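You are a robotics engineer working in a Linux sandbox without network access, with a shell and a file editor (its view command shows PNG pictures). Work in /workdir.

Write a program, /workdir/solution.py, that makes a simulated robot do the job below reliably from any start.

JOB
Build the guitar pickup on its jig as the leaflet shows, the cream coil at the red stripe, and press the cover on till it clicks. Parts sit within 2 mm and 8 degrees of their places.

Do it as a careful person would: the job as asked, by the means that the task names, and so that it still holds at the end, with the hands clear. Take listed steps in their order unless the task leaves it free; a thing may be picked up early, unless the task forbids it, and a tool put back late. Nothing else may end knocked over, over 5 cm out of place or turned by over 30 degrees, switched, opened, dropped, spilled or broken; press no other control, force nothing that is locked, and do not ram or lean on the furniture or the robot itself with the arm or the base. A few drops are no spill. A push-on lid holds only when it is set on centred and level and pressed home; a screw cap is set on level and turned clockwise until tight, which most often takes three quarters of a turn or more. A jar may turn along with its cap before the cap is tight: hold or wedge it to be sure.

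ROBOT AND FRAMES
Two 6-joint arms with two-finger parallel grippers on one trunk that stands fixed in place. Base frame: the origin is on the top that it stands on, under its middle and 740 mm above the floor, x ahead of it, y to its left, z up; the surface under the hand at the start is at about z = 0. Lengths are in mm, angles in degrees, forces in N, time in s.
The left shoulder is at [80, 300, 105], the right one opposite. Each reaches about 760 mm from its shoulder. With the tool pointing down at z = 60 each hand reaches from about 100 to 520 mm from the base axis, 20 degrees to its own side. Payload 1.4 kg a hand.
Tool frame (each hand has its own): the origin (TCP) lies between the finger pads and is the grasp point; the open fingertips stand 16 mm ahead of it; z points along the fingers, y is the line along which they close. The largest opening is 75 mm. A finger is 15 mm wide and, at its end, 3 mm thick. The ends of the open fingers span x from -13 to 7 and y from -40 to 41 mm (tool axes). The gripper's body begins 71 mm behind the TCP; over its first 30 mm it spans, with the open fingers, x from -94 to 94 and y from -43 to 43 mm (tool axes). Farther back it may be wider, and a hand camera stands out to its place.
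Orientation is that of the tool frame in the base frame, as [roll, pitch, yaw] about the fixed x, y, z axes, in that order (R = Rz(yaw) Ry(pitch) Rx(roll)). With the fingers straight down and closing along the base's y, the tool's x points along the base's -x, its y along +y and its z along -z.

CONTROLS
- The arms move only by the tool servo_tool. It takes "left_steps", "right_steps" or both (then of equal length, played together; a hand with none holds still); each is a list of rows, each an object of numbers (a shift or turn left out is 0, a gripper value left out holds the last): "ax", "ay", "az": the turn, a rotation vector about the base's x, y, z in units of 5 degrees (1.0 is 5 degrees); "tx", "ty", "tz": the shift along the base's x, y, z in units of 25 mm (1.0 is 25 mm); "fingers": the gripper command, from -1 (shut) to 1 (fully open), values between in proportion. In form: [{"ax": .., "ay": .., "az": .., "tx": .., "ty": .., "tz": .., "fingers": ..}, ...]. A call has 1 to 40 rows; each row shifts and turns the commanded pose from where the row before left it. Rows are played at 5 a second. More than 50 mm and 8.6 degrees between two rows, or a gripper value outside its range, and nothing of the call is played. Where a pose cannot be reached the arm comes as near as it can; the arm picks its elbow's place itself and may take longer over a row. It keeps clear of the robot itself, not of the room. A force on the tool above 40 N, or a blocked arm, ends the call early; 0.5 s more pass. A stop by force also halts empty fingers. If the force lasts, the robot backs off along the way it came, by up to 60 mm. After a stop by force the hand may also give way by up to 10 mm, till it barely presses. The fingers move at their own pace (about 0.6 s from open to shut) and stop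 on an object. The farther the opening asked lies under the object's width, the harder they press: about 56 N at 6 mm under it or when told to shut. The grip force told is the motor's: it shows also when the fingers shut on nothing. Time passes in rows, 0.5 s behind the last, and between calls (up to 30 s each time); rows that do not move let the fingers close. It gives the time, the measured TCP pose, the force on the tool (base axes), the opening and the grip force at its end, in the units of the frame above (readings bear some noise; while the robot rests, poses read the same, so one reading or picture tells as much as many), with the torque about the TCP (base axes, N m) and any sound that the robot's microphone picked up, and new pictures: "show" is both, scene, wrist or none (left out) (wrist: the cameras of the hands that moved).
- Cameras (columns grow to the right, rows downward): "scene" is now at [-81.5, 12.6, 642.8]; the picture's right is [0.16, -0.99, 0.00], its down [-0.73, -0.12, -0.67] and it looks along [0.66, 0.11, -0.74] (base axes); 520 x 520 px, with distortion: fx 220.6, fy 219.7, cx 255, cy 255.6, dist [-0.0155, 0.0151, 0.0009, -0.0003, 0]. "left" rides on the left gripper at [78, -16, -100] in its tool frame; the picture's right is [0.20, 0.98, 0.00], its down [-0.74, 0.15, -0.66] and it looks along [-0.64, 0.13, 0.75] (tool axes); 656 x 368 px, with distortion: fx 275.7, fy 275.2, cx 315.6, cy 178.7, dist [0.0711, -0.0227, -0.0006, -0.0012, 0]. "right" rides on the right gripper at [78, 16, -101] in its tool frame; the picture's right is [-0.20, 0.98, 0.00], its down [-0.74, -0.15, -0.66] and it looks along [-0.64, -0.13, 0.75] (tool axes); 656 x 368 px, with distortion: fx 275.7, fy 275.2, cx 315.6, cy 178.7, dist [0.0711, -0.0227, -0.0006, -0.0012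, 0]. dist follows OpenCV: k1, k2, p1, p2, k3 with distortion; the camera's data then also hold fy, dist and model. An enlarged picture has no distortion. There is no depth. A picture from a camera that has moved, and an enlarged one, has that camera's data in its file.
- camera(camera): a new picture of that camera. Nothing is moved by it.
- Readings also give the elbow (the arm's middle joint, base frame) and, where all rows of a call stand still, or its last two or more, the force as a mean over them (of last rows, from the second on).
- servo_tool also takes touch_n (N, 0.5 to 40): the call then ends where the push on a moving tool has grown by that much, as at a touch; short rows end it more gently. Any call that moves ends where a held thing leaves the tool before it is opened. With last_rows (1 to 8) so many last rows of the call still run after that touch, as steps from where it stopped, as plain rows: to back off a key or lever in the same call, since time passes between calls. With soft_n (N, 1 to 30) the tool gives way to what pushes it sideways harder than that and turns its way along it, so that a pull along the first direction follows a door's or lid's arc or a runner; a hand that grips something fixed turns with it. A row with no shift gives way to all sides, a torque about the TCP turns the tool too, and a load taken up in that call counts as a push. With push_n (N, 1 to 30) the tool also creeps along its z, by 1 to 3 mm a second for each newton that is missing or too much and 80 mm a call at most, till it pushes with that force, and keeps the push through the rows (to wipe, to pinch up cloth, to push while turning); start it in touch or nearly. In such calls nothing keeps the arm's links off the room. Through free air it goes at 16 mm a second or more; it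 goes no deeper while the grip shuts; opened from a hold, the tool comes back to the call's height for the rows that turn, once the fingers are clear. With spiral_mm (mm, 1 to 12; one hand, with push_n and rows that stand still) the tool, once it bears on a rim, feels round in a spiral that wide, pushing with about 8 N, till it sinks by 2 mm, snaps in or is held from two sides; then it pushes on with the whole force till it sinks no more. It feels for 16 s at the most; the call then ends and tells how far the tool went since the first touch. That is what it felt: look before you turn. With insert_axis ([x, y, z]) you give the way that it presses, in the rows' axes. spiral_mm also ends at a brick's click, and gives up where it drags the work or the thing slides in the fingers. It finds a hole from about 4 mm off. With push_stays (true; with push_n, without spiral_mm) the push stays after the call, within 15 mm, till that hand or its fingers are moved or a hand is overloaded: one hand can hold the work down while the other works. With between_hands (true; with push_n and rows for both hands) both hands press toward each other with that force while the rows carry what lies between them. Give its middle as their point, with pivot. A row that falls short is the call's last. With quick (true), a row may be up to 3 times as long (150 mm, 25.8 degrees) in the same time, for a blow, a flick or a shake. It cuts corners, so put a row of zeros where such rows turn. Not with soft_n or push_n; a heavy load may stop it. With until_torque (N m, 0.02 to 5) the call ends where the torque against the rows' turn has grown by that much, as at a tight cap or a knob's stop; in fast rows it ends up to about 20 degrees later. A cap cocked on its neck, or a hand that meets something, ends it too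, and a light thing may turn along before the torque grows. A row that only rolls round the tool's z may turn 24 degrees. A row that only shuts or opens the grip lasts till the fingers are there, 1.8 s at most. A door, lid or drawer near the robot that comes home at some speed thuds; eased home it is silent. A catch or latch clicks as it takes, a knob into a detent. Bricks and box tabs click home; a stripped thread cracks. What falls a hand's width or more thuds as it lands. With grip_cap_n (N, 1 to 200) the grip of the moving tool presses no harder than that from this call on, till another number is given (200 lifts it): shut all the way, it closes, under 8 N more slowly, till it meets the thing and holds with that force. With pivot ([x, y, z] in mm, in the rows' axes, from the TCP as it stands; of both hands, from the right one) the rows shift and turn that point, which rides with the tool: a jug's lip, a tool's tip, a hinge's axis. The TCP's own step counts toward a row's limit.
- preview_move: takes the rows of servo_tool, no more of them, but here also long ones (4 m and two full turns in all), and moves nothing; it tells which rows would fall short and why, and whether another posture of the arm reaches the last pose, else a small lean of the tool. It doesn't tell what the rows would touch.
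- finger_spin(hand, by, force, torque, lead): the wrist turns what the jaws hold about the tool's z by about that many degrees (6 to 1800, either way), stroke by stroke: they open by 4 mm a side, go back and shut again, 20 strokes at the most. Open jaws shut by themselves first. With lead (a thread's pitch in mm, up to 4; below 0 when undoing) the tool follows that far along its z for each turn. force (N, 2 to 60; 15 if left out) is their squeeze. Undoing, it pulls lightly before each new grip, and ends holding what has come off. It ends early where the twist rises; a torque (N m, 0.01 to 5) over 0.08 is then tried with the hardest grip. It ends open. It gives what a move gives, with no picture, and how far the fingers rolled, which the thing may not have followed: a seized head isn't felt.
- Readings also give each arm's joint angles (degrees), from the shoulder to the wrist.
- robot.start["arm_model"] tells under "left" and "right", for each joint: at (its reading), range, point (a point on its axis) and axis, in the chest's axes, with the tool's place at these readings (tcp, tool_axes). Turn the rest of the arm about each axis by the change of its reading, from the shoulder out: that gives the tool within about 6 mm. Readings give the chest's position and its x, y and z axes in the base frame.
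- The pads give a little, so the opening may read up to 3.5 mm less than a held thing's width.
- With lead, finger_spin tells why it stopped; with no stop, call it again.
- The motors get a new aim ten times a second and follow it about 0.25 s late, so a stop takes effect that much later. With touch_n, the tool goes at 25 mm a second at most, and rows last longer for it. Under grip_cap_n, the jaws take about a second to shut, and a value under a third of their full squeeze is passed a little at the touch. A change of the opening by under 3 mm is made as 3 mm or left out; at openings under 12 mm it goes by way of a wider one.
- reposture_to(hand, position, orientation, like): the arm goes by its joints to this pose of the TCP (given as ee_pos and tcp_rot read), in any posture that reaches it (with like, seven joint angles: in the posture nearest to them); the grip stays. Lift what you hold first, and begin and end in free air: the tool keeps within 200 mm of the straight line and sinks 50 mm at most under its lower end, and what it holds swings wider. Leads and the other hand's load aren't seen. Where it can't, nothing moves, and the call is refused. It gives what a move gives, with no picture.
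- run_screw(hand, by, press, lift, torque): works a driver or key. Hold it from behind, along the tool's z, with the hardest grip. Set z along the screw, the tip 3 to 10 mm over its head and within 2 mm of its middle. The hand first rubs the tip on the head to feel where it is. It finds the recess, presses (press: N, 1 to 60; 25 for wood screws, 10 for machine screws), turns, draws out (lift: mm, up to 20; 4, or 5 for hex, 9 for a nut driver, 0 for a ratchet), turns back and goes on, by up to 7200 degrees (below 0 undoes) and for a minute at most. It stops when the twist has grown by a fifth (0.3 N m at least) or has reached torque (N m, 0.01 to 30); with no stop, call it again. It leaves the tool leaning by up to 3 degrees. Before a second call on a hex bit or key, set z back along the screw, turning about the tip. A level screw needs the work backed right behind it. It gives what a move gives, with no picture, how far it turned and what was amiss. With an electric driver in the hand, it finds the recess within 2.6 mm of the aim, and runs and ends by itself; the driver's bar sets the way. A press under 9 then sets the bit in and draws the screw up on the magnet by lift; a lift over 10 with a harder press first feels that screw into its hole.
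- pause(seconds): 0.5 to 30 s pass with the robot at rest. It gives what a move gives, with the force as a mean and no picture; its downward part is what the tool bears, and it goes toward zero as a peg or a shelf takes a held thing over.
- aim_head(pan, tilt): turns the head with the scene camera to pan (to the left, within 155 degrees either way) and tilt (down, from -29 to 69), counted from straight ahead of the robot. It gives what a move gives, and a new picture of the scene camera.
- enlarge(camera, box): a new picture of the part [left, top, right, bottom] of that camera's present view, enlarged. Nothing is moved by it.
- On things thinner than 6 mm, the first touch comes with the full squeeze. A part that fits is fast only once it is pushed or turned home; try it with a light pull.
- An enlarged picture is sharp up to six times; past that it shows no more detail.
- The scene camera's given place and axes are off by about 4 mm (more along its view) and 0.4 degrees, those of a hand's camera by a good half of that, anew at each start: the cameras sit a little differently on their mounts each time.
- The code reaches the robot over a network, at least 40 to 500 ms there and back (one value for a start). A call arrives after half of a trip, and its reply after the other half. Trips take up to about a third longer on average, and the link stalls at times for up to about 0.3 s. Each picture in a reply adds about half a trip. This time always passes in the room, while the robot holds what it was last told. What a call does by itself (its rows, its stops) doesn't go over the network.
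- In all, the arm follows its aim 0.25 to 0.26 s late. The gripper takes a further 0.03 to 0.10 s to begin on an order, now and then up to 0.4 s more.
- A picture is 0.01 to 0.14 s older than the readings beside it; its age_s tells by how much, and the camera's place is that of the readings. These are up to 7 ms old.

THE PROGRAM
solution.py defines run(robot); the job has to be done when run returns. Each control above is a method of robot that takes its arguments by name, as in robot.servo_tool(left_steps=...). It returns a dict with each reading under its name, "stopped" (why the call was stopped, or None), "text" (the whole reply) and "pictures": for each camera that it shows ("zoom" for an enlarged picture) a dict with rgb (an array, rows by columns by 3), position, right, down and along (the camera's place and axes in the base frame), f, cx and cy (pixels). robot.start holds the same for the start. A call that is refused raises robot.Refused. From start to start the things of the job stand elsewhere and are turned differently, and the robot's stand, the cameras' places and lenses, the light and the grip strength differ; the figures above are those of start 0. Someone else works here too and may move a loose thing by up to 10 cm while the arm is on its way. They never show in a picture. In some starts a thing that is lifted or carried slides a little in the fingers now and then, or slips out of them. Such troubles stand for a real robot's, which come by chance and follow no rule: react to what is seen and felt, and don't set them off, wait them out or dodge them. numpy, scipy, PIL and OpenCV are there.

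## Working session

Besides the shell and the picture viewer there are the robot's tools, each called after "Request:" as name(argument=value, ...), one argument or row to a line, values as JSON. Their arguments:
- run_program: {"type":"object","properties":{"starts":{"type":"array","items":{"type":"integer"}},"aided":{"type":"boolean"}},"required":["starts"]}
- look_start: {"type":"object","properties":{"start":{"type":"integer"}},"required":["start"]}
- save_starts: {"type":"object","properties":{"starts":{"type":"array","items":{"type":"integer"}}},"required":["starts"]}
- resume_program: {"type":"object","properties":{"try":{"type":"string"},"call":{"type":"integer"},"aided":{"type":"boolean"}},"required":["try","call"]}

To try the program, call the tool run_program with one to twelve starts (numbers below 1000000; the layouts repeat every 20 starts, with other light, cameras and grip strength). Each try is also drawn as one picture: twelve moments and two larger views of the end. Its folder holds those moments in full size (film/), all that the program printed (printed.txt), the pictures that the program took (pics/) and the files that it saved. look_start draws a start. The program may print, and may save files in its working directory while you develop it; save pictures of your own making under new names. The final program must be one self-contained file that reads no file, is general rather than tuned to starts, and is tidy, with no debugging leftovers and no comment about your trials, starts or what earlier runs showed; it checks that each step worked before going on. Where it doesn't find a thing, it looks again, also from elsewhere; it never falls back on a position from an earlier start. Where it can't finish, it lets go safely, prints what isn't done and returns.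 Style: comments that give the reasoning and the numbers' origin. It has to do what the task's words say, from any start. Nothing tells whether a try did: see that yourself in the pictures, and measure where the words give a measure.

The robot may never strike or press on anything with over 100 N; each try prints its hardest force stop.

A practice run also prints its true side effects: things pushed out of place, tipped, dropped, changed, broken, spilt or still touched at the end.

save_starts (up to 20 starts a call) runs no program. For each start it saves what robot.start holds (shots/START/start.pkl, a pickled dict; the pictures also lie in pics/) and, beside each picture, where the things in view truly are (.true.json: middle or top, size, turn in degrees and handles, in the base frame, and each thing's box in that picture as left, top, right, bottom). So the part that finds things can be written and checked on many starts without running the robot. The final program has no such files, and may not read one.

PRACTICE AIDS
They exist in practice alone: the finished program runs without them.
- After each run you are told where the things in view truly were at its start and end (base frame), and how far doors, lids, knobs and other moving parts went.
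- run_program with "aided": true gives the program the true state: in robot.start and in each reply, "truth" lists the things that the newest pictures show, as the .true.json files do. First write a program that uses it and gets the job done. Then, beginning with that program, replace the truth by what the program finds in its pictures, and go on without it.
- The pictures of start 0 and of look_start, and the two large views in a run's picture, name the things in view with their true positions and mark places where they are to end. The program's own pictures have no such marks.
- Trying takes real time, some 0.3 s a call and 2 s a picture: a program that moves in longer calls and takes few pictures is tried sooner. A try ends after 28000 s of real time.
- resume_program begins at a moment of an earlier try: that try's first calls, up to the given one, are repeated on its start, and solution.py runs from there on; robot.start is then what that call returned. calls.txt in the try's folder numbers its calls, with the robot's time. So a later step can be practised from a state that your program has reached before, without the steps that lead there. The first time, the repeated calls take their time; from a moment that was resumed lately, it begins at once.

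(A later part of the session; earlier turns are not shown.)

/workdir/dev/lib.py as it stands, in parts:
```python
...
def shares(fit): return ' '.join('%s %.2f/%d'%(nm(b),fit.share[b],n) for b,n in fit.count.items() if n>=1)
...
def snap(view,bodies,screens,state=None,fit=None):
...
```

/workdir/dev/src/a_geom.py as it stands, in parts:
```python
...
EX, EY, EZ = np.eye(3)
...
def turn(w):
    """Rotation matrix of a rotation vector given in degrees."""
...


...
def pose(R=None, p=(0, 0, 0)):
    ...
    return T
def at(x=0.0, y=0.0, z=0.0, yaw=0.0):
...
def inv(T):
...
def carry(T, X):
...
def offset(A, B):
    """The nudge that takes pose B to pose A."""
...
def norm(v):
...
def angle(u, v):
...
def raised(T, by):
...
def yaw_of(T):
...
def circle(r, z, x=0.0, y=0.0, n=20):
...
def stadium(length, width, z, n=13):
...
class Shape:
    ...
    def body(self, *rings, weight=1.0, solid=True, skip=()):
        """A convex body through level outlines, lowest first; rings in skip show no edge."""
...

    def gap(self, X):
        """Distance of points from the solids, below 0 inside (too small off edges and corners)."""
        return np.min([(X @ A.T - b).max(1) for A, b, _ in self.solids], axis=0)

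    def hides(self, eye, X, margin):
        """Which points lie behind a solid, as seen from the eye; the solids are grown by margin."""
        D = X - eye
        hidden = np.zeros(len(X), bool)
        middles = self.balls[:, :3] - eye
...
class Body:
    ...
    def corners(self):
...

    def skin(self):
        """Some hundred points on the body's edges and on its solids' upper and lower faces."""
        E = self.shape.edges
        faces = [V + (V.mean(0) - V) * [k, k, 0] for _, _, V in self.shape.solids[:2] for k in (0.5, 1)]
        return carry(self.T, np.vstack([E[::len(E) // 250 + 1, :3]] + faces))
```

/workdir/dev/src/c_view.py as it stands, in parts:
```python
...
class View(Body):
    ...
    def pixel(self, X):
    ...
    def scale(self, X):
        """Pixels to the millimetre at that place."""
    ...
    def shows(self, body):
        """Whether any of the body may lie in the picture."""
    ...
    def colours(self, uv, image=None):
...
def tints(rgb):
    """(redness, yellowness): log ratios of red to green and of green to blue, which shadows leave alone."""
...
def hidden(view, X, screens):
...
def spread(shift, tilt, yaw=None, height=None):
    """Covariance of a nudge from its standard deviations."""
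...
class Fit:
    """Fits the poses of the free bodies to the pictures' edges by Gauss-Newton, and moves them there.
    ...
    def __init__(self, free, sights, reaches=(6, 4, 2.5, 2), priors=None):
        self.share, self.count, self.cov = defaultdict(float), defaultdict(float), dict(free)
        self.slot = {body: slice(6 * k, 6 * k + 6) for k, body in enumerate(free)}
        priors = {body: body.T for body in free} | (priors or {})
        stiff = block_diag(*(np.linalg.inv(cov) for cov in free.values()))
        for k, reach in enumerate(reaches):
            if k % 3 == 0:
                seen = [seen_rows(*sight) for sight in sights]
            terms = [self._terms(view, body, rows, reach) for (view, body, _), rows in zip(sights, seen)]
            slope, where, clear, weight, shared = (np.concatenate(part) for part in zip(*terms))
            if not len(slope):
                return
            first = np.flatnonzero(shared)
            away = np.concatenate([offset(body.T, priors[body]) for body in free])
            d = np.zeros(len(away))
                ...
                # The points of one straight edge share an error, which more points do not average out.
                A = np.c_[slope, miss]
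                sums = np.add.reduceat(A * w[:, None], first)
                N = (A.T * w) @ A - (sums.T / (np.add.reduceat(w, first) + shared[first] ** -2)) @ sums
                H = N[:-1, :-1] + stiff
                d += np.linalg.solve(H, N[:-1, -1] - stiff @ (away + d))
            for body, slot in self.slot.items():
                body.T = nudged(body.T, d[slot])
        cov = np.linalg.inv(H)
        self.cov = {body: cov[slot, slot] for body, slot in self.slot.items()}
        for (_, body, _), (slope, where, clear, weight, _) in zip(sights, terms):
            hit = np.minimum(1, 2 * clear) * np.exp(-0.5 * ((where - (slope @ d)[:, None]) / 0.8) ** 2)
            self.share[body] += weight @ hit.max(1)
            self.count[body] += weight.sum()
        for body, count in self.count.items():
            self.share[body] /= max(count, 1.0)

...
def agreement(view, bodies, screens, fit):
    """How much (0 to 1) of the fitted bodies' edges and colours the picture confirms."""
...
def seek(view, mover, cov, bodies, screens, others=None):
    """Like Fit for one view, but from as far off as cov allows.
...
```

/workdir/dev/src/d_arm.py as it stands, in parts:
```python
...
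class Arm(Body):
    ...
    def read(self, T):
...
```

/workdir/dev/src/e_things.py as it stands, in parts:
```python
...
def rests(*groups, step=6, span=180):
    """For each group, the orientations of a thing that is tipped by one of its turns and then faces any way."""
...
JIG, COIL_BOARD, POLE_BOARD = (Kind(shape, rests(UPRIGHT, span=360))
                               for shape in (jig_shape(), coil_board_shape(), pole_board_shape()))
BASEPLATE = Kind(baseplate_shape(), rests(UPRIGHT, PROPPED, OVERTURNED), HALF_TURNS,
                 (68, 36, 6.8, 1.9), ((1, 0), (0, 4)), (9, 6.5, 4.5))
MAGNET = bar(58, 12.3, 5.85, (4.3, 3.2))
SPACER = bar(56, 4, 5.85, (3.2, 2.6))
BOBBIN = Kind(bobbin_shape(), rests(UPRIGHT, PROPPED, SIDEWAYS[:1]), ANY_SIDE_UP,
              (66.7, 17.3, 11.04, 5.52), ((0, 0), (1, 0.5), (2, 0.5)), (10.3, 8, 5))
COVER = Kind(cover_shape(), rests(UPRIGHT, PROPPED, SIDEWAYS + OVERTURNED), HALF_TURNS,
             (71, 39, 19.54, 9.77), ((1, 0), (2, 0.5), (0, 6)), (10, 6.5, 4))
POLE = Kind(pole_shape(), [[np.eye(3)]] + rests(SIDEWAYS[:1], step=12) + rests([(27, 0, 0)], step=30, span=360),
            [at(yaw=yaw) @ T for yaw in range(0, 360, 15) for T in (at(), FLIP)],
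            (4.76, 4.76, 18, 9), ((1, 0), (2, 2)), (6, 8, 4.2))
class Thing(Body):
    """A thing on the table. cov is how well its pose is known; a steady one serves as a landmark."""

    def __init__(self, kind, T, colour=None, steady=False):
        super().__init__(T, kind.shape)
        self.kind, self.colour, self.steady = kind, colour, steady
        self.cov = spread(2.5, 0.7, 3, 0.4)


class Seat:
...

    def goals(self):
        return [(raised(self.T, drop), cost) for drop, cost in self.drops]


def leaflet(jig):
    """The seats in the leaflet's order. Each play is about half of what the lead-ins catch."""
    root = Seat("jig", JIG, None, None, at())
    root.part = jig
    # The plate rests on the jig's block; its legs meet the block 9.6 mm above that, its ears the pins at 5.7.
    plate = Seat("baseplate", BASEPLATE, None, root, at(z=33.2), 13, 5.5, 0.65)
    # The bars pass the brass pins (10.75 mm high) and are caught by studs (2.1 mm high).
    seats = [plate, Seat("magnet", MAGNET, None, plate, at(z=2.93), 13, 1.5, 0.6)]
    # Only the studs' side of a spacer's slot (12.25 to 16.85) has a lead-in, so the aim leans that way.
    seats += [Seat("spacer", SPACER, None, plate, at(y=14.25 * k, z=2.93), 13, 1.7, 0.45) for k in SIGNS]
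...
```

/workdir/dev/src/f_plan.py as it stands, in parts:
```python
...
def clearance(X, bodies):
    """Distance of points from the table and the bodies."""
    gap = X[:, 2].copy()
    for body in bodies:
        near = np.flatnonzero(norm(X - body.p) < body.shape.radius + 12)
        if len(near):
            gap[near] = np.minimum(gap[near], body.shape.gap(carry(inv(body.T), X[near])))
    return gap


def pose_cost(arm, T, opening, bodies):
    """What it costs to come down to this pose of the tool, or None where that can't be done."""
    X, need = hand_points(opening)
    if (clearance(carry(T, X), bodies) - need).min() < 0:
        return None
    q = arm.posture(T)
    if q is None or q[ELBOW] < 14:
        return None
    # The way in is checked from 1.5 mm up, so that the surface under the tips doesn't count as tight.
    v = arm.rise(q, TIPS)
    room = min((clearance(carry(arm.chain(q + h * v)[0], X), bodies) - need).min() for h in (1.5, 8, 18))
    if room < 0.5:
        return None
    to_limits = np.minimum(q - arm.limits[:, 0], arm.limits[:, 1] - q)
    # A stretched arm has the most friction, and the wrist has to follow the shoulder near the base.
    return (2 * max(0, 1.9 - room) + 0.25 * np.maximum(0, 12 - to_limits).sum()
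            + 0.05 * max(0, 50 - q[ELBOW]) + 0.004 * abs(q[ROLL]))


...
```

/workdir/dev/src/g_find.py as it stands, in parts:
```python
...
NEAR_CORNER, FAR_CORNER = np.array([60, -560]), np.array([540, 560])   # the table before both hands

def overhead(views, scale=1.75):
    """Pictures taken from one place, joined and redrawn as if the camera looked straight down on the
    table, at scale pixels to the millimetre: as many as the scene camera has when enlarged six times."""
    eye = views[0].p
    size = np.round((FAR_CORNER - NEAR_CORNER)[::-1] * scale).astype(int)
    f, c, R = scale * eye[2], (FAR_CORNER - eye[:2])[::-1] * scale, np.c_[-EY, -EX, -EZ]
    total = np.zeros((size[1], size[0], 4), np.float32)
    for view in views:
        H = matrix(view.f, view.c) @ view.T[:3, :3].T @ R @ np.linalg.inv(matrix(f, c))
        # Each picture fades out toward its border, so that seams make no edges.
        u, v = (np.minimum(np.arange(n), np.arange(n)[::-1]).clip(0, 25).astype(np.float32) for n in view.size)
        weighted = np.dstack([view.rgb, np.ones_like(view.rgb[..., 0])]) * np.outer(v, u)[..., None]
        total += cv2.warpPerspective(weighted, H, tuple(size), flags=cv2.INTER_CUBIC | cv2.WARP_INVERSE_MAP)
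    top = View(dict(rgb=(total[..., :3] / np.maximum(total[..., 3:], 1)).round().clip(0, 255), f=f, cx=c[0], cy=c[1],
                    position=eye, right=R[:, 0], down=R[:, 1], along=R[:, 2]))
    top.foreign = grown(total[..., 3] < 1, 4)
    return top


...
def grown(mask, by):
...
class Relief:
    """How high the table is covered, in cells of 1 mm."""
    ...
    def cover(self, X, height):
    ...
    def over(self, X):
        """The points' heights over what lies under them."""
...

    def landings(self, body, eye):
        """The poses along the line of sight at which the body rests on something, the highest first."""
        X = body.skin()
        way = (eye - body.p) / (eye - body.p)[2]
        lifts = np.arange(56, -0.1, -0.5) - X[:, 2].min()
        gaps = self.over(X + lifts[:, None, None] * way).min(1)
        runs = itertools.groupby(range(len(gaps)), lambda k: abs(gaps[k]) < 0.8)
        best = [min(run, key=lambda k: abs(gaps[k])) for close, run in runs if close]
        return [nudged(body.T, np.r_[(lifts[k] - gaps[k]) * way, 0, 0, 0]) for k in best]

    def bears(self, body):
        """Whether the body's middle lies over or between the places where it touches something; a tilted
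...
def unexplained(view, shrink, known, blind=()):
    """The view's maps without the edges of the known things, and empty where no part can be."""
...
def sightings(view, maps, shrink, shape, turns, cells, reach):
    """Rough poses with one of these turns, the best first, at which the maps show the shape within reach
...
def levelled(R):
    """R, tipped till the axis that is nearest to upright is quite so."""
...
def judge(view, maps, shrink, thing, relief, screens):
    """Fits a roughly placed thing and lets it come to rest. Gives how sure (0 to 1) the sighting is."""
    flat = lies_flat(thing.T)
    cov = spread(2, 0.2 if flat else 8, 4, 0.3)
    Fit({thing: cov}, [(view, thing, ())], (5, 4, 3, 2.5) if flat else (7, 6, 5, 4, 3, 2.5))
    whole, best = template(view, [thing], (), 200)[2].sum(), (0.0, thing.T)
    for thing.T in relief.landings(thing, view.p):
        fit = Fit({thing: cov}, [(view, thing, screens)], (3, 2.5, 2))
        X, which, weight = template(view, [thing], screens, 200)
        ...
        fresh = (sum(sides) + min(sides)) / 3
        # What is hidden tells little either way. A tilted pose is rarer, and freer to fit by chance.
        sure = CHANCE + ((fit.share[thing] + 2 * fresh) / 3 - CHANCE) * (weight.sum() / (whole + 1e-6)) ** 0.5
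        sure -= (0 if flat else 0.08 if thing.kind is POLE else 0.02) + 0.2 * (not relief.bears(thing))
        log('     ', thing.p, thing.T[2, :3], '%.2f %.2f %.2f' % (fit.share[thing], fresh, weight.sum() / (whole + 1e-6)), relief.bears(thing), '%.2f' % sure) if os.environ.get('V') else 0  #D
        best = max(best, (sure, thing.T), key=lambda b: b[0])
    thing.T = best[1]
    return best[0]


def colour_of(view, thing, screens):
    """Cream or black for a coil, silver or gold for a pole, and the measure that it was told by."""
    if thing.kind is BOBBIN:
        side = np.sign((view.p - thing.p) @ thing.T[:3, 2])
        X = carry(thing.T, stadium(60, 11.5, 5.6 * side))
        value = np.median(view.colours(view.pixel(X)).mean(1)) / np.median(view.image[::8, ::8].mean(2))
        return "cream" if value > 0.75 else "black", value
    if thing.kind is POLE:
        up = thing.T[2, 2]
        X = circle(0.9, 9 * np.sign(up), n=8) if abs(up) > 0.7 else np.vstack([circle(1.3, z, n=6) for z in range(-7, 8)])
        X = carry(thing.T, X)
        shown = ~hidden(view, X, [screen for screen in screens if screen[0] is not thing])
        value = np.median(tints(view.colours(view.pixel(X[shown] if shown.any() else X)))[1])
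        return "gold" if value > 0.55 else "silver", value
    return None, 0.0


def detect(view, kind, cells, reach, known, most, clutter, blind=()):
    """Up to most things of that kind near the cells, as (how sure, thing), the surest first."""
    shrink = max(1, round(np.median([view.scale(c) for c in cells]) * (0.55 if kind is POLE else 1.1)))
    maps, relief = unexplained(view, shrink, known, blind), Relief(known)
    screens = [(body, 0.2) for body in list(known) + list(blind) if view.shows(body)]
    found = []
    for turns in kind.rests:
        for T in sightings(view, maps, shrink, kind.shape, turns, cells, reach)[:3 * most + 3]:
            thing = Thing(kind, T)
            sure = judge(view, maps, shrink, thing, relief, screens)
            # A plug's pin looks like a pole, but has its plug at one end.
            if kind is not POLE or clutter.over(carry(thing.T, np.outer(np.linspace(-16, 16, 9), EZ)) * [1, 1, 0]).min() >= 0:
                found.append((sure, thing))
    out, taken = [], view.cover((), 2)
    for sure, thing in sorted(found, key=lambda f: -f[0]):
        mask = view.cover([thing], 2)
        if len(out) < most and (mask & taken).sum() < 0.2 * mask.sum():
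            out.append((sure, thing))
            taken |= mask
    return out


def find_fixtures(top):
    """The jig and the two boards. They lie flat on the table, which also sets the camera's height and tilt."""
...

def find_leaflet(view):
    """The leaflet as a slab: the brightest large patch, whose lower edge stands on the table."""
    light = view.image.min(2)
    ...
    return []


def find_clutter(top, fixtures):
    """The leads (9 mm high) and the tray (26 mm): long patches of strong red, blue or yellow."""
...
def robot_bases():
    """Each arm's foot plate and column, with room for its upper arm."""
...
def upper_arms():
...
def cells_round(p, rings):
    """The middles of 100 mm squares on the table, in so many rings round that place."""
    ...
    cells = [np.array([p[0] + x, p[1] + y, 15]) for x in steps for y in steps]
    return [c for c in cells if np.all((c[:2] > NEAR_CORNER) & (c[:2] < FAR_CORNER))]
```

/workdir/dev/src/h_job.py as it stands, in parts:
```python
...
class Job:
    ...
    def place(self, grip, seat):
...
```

```bash
cd /workdir; grep -l STOPPED runs/*/log.txt; grep -h STOPPED -A3 runs/*/log.txt | cut -c1-300 | head; cat runs/022_start0/log.txt | cut -c1-250 | tail -22
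```

```text
right_ee_pos: [301.6, 73.6, 58.6]
right_tcp_rot: [179.0, 9.2, -89.6]
right_force: [-0.3, -2.0, 27.0]
right_mean force: [0.92, -0.37, 22.74]
right_still pressing with: 30
right_moment: [-0.15, 0.3, 0.14]
right_grip_width: 38.2
right_finger_force: 55.7
right_joint angles: [58.0, 42.7, 0.0, 60.1, 69.9, 84.3, -32.1]
right_elbow: [166.1, -130.8, 298.9]
right joints allow a turn about the tool's z of: [150.0, -80.0]
chest position: [0.1, -0.1, 105.1]
chest axes: [[1.0, 0.0, 0.0003], [0.0, 1.0, 0.0001], [-0.0003, -0.0001, 1.0]]
head pan, tilt: [9.1, 48.1]
   held [ 0.11  0.01 -0.16 -0.2   1.86 -0.28] 0.91 245
   look 200 dbias [ 0.31 -0.02  0.07 -0.08 -0.    0.05] jig 0.52/114 coil_board 0.55/20 baseplate 0.49/16 sd [0.21 0.21 0.32]
      snap 8
   error [ 0.18 -0.78 -0.79  1.24  0.3 ] h 3.0 miss 1.81
   nudge [ 0.   -3.99  0.    0.    0.    0.  ] got [-0.02 -3.74  0.18 -0.19 -0.09 -0.02] 
   look 200 dbias [ 0.1   0.07  0.23 -0.06  0.06  0.03] jig 0.71/141 coil_board 0.61/9 baseplate 0.83/11 cover 0.95/300 sd [0.3  0.2  0.28]
      snap 9
placed [-0.21 -0.4   1.25  0.5  -0.59 -0.17]
```

```bash
cd /workdir; grep -v '^right_\|^left_\|^chest\|^head\|^right j' runs/022_start0/log.txt | cut -c1-220 | head -30; cat runs/022_start0/calls.txt | tail -14 | cut -c1-200; ls runs/022_start0
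```

```text
   nudge [0.   1.66 0.   0.   0.   0.  ] got [-0.01  1.6  -0.04  0.09  0.05  0.01] 
F [-1.5, -3.2, -2.5] [0.03, -0.02, 0.0] None ['t: 715.6']
   held [ 0.03  0.01 -0.02 -0.1  -0.08 -0.03] 0.83 245
   look 200 dbias [ 0.04 -0.14  0.32 -0.19  0.03  0.03] jig 0.74/111 coil_board 0.83/33 baseplate 0.78/54 sd [0.18 0.17 0.24]
      snap 1
   error [ 0.51  0.69 -0.54 -0.33 -0.26] h 12.3 miss 1.94
   nudge [0.   0.85 0.   0.   0.   0.  ] got [-0.01  1.09  0.33 -0.31  0.01  0.04] 
F [1.8, 3.5, 1.7] [-0.03, -0.01, 0.0] None ['t: 717.6']
   held [ 0.06  0.02  0.01  0.02  0.01 -0.02] 0.9 245
   look 200 dbias [ 0.01 -0.03  0.1  -0.11 -0.    0.01] jig 0.76/103 coil_board 0.59/2 baseplate 0.62/15 sd [0.19 0.17 0.26]
      snap 2
   error [ 0.9   1.45  0.48 -0.74 -0.18] h 2.7 miss 3.79
   nudge [0.   0.09 0.   0.   0.   0.  ] got [0.04 0.03 0.01 0.04 0.03 0.08] 
F [2.3, 2.2, 1.8] [-0.03, -0.01, 0.03] None ['t: 718.9']
   held [ 0.06  0.02  0.01 -0.    0.02 -0.02] 0.91 245
   look 200 dbias [ 0.   -0.    0.   -0.01  0.01  0.01] jig 0.76/103 coil_board 0.54/2 baseplate 0.74/15 sd [0.22 0.19 0.26]
      snap 3
   error [ 0.91  1.31  0.51 -0.75 -0.24] h 2.6 miss 3.56
   nudge [0.   0.34 0.   0.   0.   0.  ] got [ 0.03 -0.07  0.2  -0.08  0.01  0.09] 
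F [0.2, -0.1, 2.0] [0.04, -0.02, 0.04] None ['t: 720.3']
   held [ 0.06  0.02  0.01  0.01  0.01 -0.02] 0.9 245
   look 200 dbias [ 0.01 -0.   -0.01 -0.    0.02  0.  ] jig 0.77/103 coil_board 0.53/2 baseplate 0.79/15 sd [0.24 0.2  0.27]
      snap 4
   error [ 0.9   1.09  0.5  -0.71 -0.29] h 2.5 miss 3.17
F [2.9, 4.2, 10.2] [0.03, -0.06, -0.04] None ['t: 722.8']
   held [ 0.05  0.01  0.03 -0.02  0.02 -0.04] 0.85 245
   look 200 dbias [-0.12 -0.01 -0.13  0.04  0.01 -0.01] jig 0.73/106 coil_board 0.41/4 baseplate 0.74/14 sd [0.25 0.22 0.27]
      snap 5
   error [ 0.52  0.62 -0.18 -0.23 -0.16] h 1.7 miss 1.81
F [2.5, 2.8, 17.1] [-0.19, 0.09, 0.05] None ['t: 725.4', 'heard: snap']
527 719.0 s enlarge
528 720.3 s servo_tool
529 720.4 s enlarge
530 722.8 s servo_tool
531 722.9 s enlarge
532 725.4 s servo_tool
533 725.5 s enlarge
534 728.0 s servo_tool
535 728.1 s enlarge
536 729.3 s reposture_to
537 729.4 s enlarge
538 731.1 s servo_tool
539 732.9 s servo_tool
540 733.0 s enlarge
calls.txt
film
film.png
log.txt
o
pics
printed.txt
solution.py
```

```bash
cd /workdir; cp -r dev/src /tmp/src_backup_1030; python3 - <<'E'
p='dev/src/g_find.py';s=open(p).read()
s=s.replace('''    def landings(self''','''    gap = over

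    def landings(self''')
s=s.replace('''        sure -= (0 if flat else 0.08 if thing.kind is POLE else 0.02) + 0.2 * (not relief.bears(thing))
''','''        sure -= 0.2 * (not relief.bears(thing))
        sure -= 0.03 * (not flat) if thing.kind is not POLE else 0.09 if not flat else 0.05 * (abs(thing.T[2, 2]) < 0.5)
''').replace("A tilted pose is rarer, and freer to fit by chance.","Lying poles and tilted things are rarer, and have\n        # more ways to fit by chance.")
s=s.replace('''    """Fits a roughly placed thing and lets it come to rest. Gives how sure (0 to 1) the sighting is."""''','''    """Fits a roughly placed thing, lets it come to rest, and notes how sure (0 to 1) the sighting is."""''')
s=s.replace('''    thing.T = best[1]
    return best[0]
''','''    thing.sure, thing.T = best
    thing.cov = spread(2.5, 0.7, 3, 0.4) if flat else spread(3, 5, 4, 2)
    thing.colour = colour_of(view, thing, screens)
''')
a=s.index('def colour_of');b=s.index('def find_leaflet')
s=s[:a]+'''def colour_of(view, thing, screens):
    """A cream coil is about as bright as the brightest things in a picture, a black one a fifth of that.
    Gold has a yellowness over 1 but for its highlights; silver has 0.5 at most, where it mirrors wood."""
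    if thing.kind is BOBBIN:
        X = carry(thing.T, stadium(60, 11.5, 5.6 * np.sign((view.p - thing.p) @ thing.T[:3, 2])))
        value = np.median(view.colours(view.pixel(X)).mean(1)) / np.percentile(view.image[::8, ::8].mean(2), 92)
        thing.value = value  #D
        return "cream" if value > 0.5 else "black"
    if thing.kind is POLE:
        up = thing.T[2, 2]
        X = circle(1.0, 9 * np.sign(up), n=8) if abs(up) > 0.7 else np.vstack([circle(1.4, z, n=6) for z in range(-7, 8)])
        X = carry(thing.T, X)
        shown = ~hidden(view, X, [screen for screen in screens if screen[0] is not thing])
        value = np.percentile(tints(view.colours(view.pixel(X[shown] if shown.any() else X)))[1], 70)
        thing.value = value  #D
        return "gold" if value > 0.66 else "silver"
    return None


LIKELY, DOUBTFUL = 0.45, 0.35   # how sure a sighting is that counts as a thing, or is worth a closer look


def detect(view, kind, cells, reach, known, most, clutter, blind=(), expected=()):
    """Up to most things of that kind near the cells, the surest first. The expected poses are tried first."""
    shrink = max(1, round(np.median([view.scale(c) for c in cells]) * (0.55 if kind is POLE else 1.1)))
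    maps, relief = unexplained(view, shrink, known, blind), Relief(known)
    screens = [(body, 0.2) for body in list(known) + list(blind) if view.shows(body)]
    found = []

    def weigh(poses):
        for thing in (Thing(kind, T) for T in poses):
            judge(view, maps, shrink, thing, relief, screens)
            # A plug's pin looks like a pole, but has its plug at one end.
            ends = carry(thing.T, np.outer(np.linspace(-16, 16, 9), EZ)) * [1, 1, 0]
            if thing.sure > DOUBTFUL and (kind is not POLE or clutter.over(ends).min() >= 0):
                found.append(thing)

    weigh(expected)
    for turns in kind.rests if sum(thing.sure > 0.6 for thing in found) < most else ():
        weigh(sightings(view, maps, shrink, kind.shape, turns, cells, reach)[:3 * most + 3])
    out, taken = [], view.cover((), 2)
    for thing in sorted(found, key=lambda thing: -thing.sure):
        mask = view.cover([thing], 2)
        if len(out) < most and (mask & taken).sum() < 0.2 * mask.sum():
            out.append(thing)
            taken |= grown(mask, 1)
    return out


def find_fixtures(top, before, seated):
    """The jig and the two boards, or None. They lie flat on the table, which also sets the camera's height
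    and tilt. Where they were before is tried first."""
    maps, out, screens = top.maps(5), [], [(part, 0.2) for part in seated]
    cells = [np.array([300, y, 0.0]) for y in (-345, -115, 115, 345)]

    def fits(thing):
        return agreement(top, [thing], screens, seek(top, thing, spread(5, 0.01, 4, 0.01), [thing], screens)) > 0.5

    for k, kind in enumerate((JIG, POLE_BOARD, COIL_BOARD)):
        thing = Thing(kind, before[k].T if before else at(), steady=True)
        if not (before and fits(thing)):
            thing.T = (sightings(top, maps, 5, kind.shape, kind.rests[0], cells, 150) + [at()])[0]
            if not fits(thing):
                return None
        out.append(thing)
        maps[:, top.cover([thing], 5) > 0] = 0
    free = {thing: spread(3, 0.01, 2, 0.01) for thing in out} | {top: spread(0.01, 0.4, 0.01, 5)}
    fit = Fit(free, [(top, thing, screens) for thing in out], (4, 3, 2.5, 2, 2))
    log('fixtures', shares(fit), offset(top.T, top.told))  #D
    return out


'''+s[b:]
s=s.replace('''def overhead(views''','''def tiles_of(view):
    """Overlapping boxes, a sixth of the view wide, that cover the table."""
    X = np.array([(x, y, 0) for x, y in itertools.product(*np.linspace(NEAR_CORNER, FAR_CORNER, 40).T)])
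    uv, w = view.pixel(X).clip(0, view.size), int(view.size[0] / 6) + 1

    def starts(values):
        return np.linspace(values.min(), values.max() - w, int(np.ceil((np.ptp(values) - 6) / (w - 6)))).astype(int).tolist()

    return [[left, top, left + w, top + w] for top in starts(uv[:, 1])
            for left in starts(uv[np.abs(uv[:, 1] - top - w / 2) < w / 2 + 1, 0])]


def overhead(views''')
s=s.replace('''    return [c for c in cells if np.all(''','''    return [c for c in sorted(cells, key=lambda c: norm(c - p)) if np.all(''')
open(p,'w').write(s)

p='dev/src/a_geom.py';s=open(p).read()
s=s.replace('''    def skin(self):''','''    def gap(self, X):
        """Distance of points from the body, as far as it is under 12 mm."""
        gap, near = np.full(len(X), 99.0), np.flatnonzero(norm(X - self.p) < self.shape.radius + 12)
        if len(near):
            gap[near] = self.shape.gap(carry(inv(self.T), X[near]))
        return gap

    def skin(self):''')
open(p,'w').write(s)

p='dev/src/f_plan.py';s=open(p).read()
a=s.index('    gap = X[:, 2].copy()');b=s.index('def pose_cost')
s=s[:a]+'''    return np.min([X[:, 2]] + [body.gap(X) for body in bodies], axis=0)


'''+s[b:]
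open(p,'w').write(s)

p='dev/src/e_things.py';s=open(p).read()
s=s.replace('''    """A thing on the table. cov is how well its pose is known; a steady one serves as a landmark."""

    def __init__(self, kind, T, colour=None, steady=False):
        super().__init__(T, kind.shape)
        self.kind, self.colour, self.steady = kind, colour, steady
        self.cov = spread(2.5, 0.7, 3, 0.4)
''','''    """A thing on the table. cov is how well its pose is known, sure how certainly it is there at all, and
    checked whether a hand's camera has seen it. A steady one serves as a landmark."""

    def __init__(self, kind, T, steady=False):
        super().__init__(T, kind.shape)
        self.kind, self.steady, self.colour, self.sure, self.checked = kind, steady, None, 1.0, False
        self.cov, self.share = spread(2.5, 0.7, 3, 0.4), 0.0
''')
s=s.replace('''    def goals(self):
        return [(raised(self.T, drop), cost) for drop, cost in self.drops]
''','''    def goals(self):
        return [(raised(self.T, drop), cost) for drop, cost in self.drops]

    def error(self, part):
        """How far the part is from sitting here: (mm, degrees)."""
        poses = [part.T @ T for T in part.kind.alike]
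        tilt = min(angle(T[:3, 2], self.T[:3, 2]) if part.kind is POLE else norm(offset(T, self.T)[3:]) for T in poses)
        return norm(part.p - self.T[:3, 3]), tilt

    def holds(self, part):
        """The task allows 2 mm and 8 degrees; the rest is left for the error of the measurement."""
        return np.all(np.less(self.error(part), (1.4, 5)))
''')
open(p,'w').write(s)

p='dev/src/c_view.py';s=open(p).read()
s=s.replace('''        for k, reach in enumerate(reaches):
            if k % 3 == 0:''','''        for k, reach in enumerate(reaches if sights else ()):
            if k % 3 == 0:''').replace('''        cov = np.linalg.inv(H)
        self.cov =''','''        if not sights:
            return
        cov = np.linalg.inv(H)
        self.cov =''')
s=s.replace('''        for k, reach in enumerate(reaches if sights else ()):''','''        if not sights:
            return
        for k, reach in enumerate(reaches):''').replace('''        if not sights:
            return
        cov = np.linalg.inv(H)''','''        cov = np.linalg.inv(H)''')
open(p,'w').write(s)
E
cat > dev/src/h_table.py <<'E'
# ---------------------------------------------------------------- what is known of the table

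# The coil board's blocks hold the baseplate, the magnet and the spacers at these places on it.
HOLDERS = {BASEPLATE: [at(-40, 45, 28.8)], MAGNET: [at(45, 45, 23)], SPACER: [at(45, -5, 23), at(45, -50, 23)]}


class Table:
    """The fixtures, the seats, the loose parts, and the walls and the clutter that are not to be touched.
    empty has the sightings that a closer look has not confirmed."""

    def __init__(self):
        self.fixtures, self.seats, self.loose, self.walls, self.empty = [], [], [], [], []
        self.clutter = Relief()

    def seated(self):
        return [seat.part for seat in self.seats if seat.part]

    def things(self):
        return self.fixtures + self.seated() + [part for part in self.loose if part.sure > LIKELY]

    def resting(self, but=()):
        return [thing for thing in self.things() if thing.carrier is None and thing not in but]

    def bodies(self):
        """All that stands in a hand's way."""
        return self.resting() + self.walls + [self.clutter]

    def board_of(self, kind):
        return self.fixtures[1 if kind in (POLE, COVER) else 2]

    def map(self, wide, top, lacking=None):
        """Takes all anew from the scene camera's pictures. Parts are sought round their boards, and those of
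        the lacking kind all over the table. Tells whether the jig and the boards were found."""
        found = find_fixtures(top, self.fixtures, self.seated())
        if found is None:
            return False
        if not self.fixtures:
            self.fixtures, self.seats = found, leaflet(found[0])
        for old, new in zip(self.fixtures, found):
            if norm(new.corners() - old.corners()).max() > 2:
                shift = new.T @ inv(old.T)
                log('FIXTURE MOVED', offset(new.T, old.T))  #D
                for thing in [old] + self.seated() * (old.kind is JIG):
                    thing.T = shift @ thing.T
        self.walls = find_leaflet(wide) + robot_bases()
        top.foreign |= grown(top.cover(self.walls + upper_arms()), 3)
        self.clutter = find_clutter(top, self.fixtures)
        before, self.loose = self.loose, []
        for kind in (BASEPLATE, MAGNET, SPACER, BOBBIN, COVER, POLE):
            most = sum(seat.kind is kind and not seat.part for seat in self.seats)
            board = self.board_of(kind)
            expected = [board.T @ T for T in HOLDERS.get(kind, ())] or [part.T for part in before if part.kind is kind]
            cells = cells_round(np.array([300, 0, 15]), 5) if kind is lacking else cells_round(board.p, 1)
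            if most:
                most += 2 * (kind is POLE) + 2 * (kind is lacking)
                self.loose += [part for part in detect(top, kind, cells, 55, self.resting(), most, self.clutter, (), expected)
                               if all(norm(part.p - p) > 4 for p in self.empty)]
        log('MAP', ' '.join('%s%s%.2f' % (nm(p)[:2], (p.colour or ' ')[0], p.sure) for p in self.loose))  #D
        snap(top, self.things()[3:], ())  #D
        return True

    def candidates(self, seat, least):
        """The loose parts that may be for this seat, the surest first."""
        parts = [part for part in self.loose if part.kind is seat.kind and part.sure > least]
        # Only a close look tells the colour of a doubtful sighting.
        return sorted((part for part in parts if part.colour == seat.colour or least < LIKELY and not part.checked),
                      key=lambda part: -part.sure - part.checked - (part.colour == seat.colour))

    def revise(self, view, kind, place, reach, blind):
        """Searches a hand's picture for things of that kind round the place. Each one found takes over from
        the nearest one known; gives those that were found."""
        old = [part for part in self.loose if part.kind is kind and norm((part.p - place)[:2]) < reach + kind.shape.radius]
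        seen = []
        for new in detect(view, kind, [place], reach, self.resting(old), 4 if kind is POLE else max(1, len(old)),
                          self.clutter, blind, [part.T for part in old]):
            if new.sure > LIKELY:
                near = [part for part in old if part not in seen and norm((part.p - new.p)[:2]) < 6 + kind.shape.radius]
                part = min(near, key=lambda part: norm(part.p - new.p)) if near else new
                # Of the poses that look the same, the one nearest to the old keeps a chosen grip valid.
                part.T = min((new.T @ T for T in kind.alike), key=lambda T: norm(offset(T, part.T)[3:]))
                part.sure, part.colour, part.cov, part.checked = new.sure, new.colour, new.cov, True
                self.loose += [part] * (part is new)
                seen.append(part)
        return seen

    def spare_places(self, part):
        """Poses, with costs, on free and level ground near the jig in which the part lies more as its seat
        needs it. It may be let go tilted by 22 degrees, from where it drops flat."""
        heights = np.maximum(Relief(self.resting([part]) + self.walls).heights, self.clutter.heights)
        r, jig, spots = int(part.shape.radius + 20), self.fixtures[0], []
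        grid = np.array(list(itertools.product(range(150, 400, 10), range(-330, 331, 10))))
        for p in grid[np.argsort(norm(grid - jig.p[:2] + [80, 0]))]:
            i, j = p - NEAR_CORNER
            ground = heights[i - r:i + r, j - r:j + r]
            if len(spots) < 3 and np.ptp(ground) < 0.5 and ground.max() < 14 and all(norm(p - s[:2]) > 60 for s in spots):
                spots.append(np.r_[p, ground.max()])
        present = levelled(part.T[:3, :3])
        faces = [(90, 0), (0, 2)] if part.kind is POLE else [(0, 0), (22, 2), (-22, 2), (90, 5), (-90, 5)]
        turns = [(turn([0, 0, yaw_of(jig.T) + yaw]) @ turn([tip, 0, 0]), cost + abs(yaw) / 90)
                 for tip, cost in faces for yaw in (0, 45, -45, 90)] + [(present, 7)]
        return sorted(((pose(R, spot + (0.3 - (part.shape.corners @ R[2]).min()) * EZ), cost + 0.5 * k)
                       for k, spot in enumerate(spots) for R, cost in turns), key=lambda goal: goal[1])
E
git -C /workdir status >/dev/null 2>&1 || echo nogit; mv dev/src/h_job.py dev/src/i_job.py
```

```text
nogit
```

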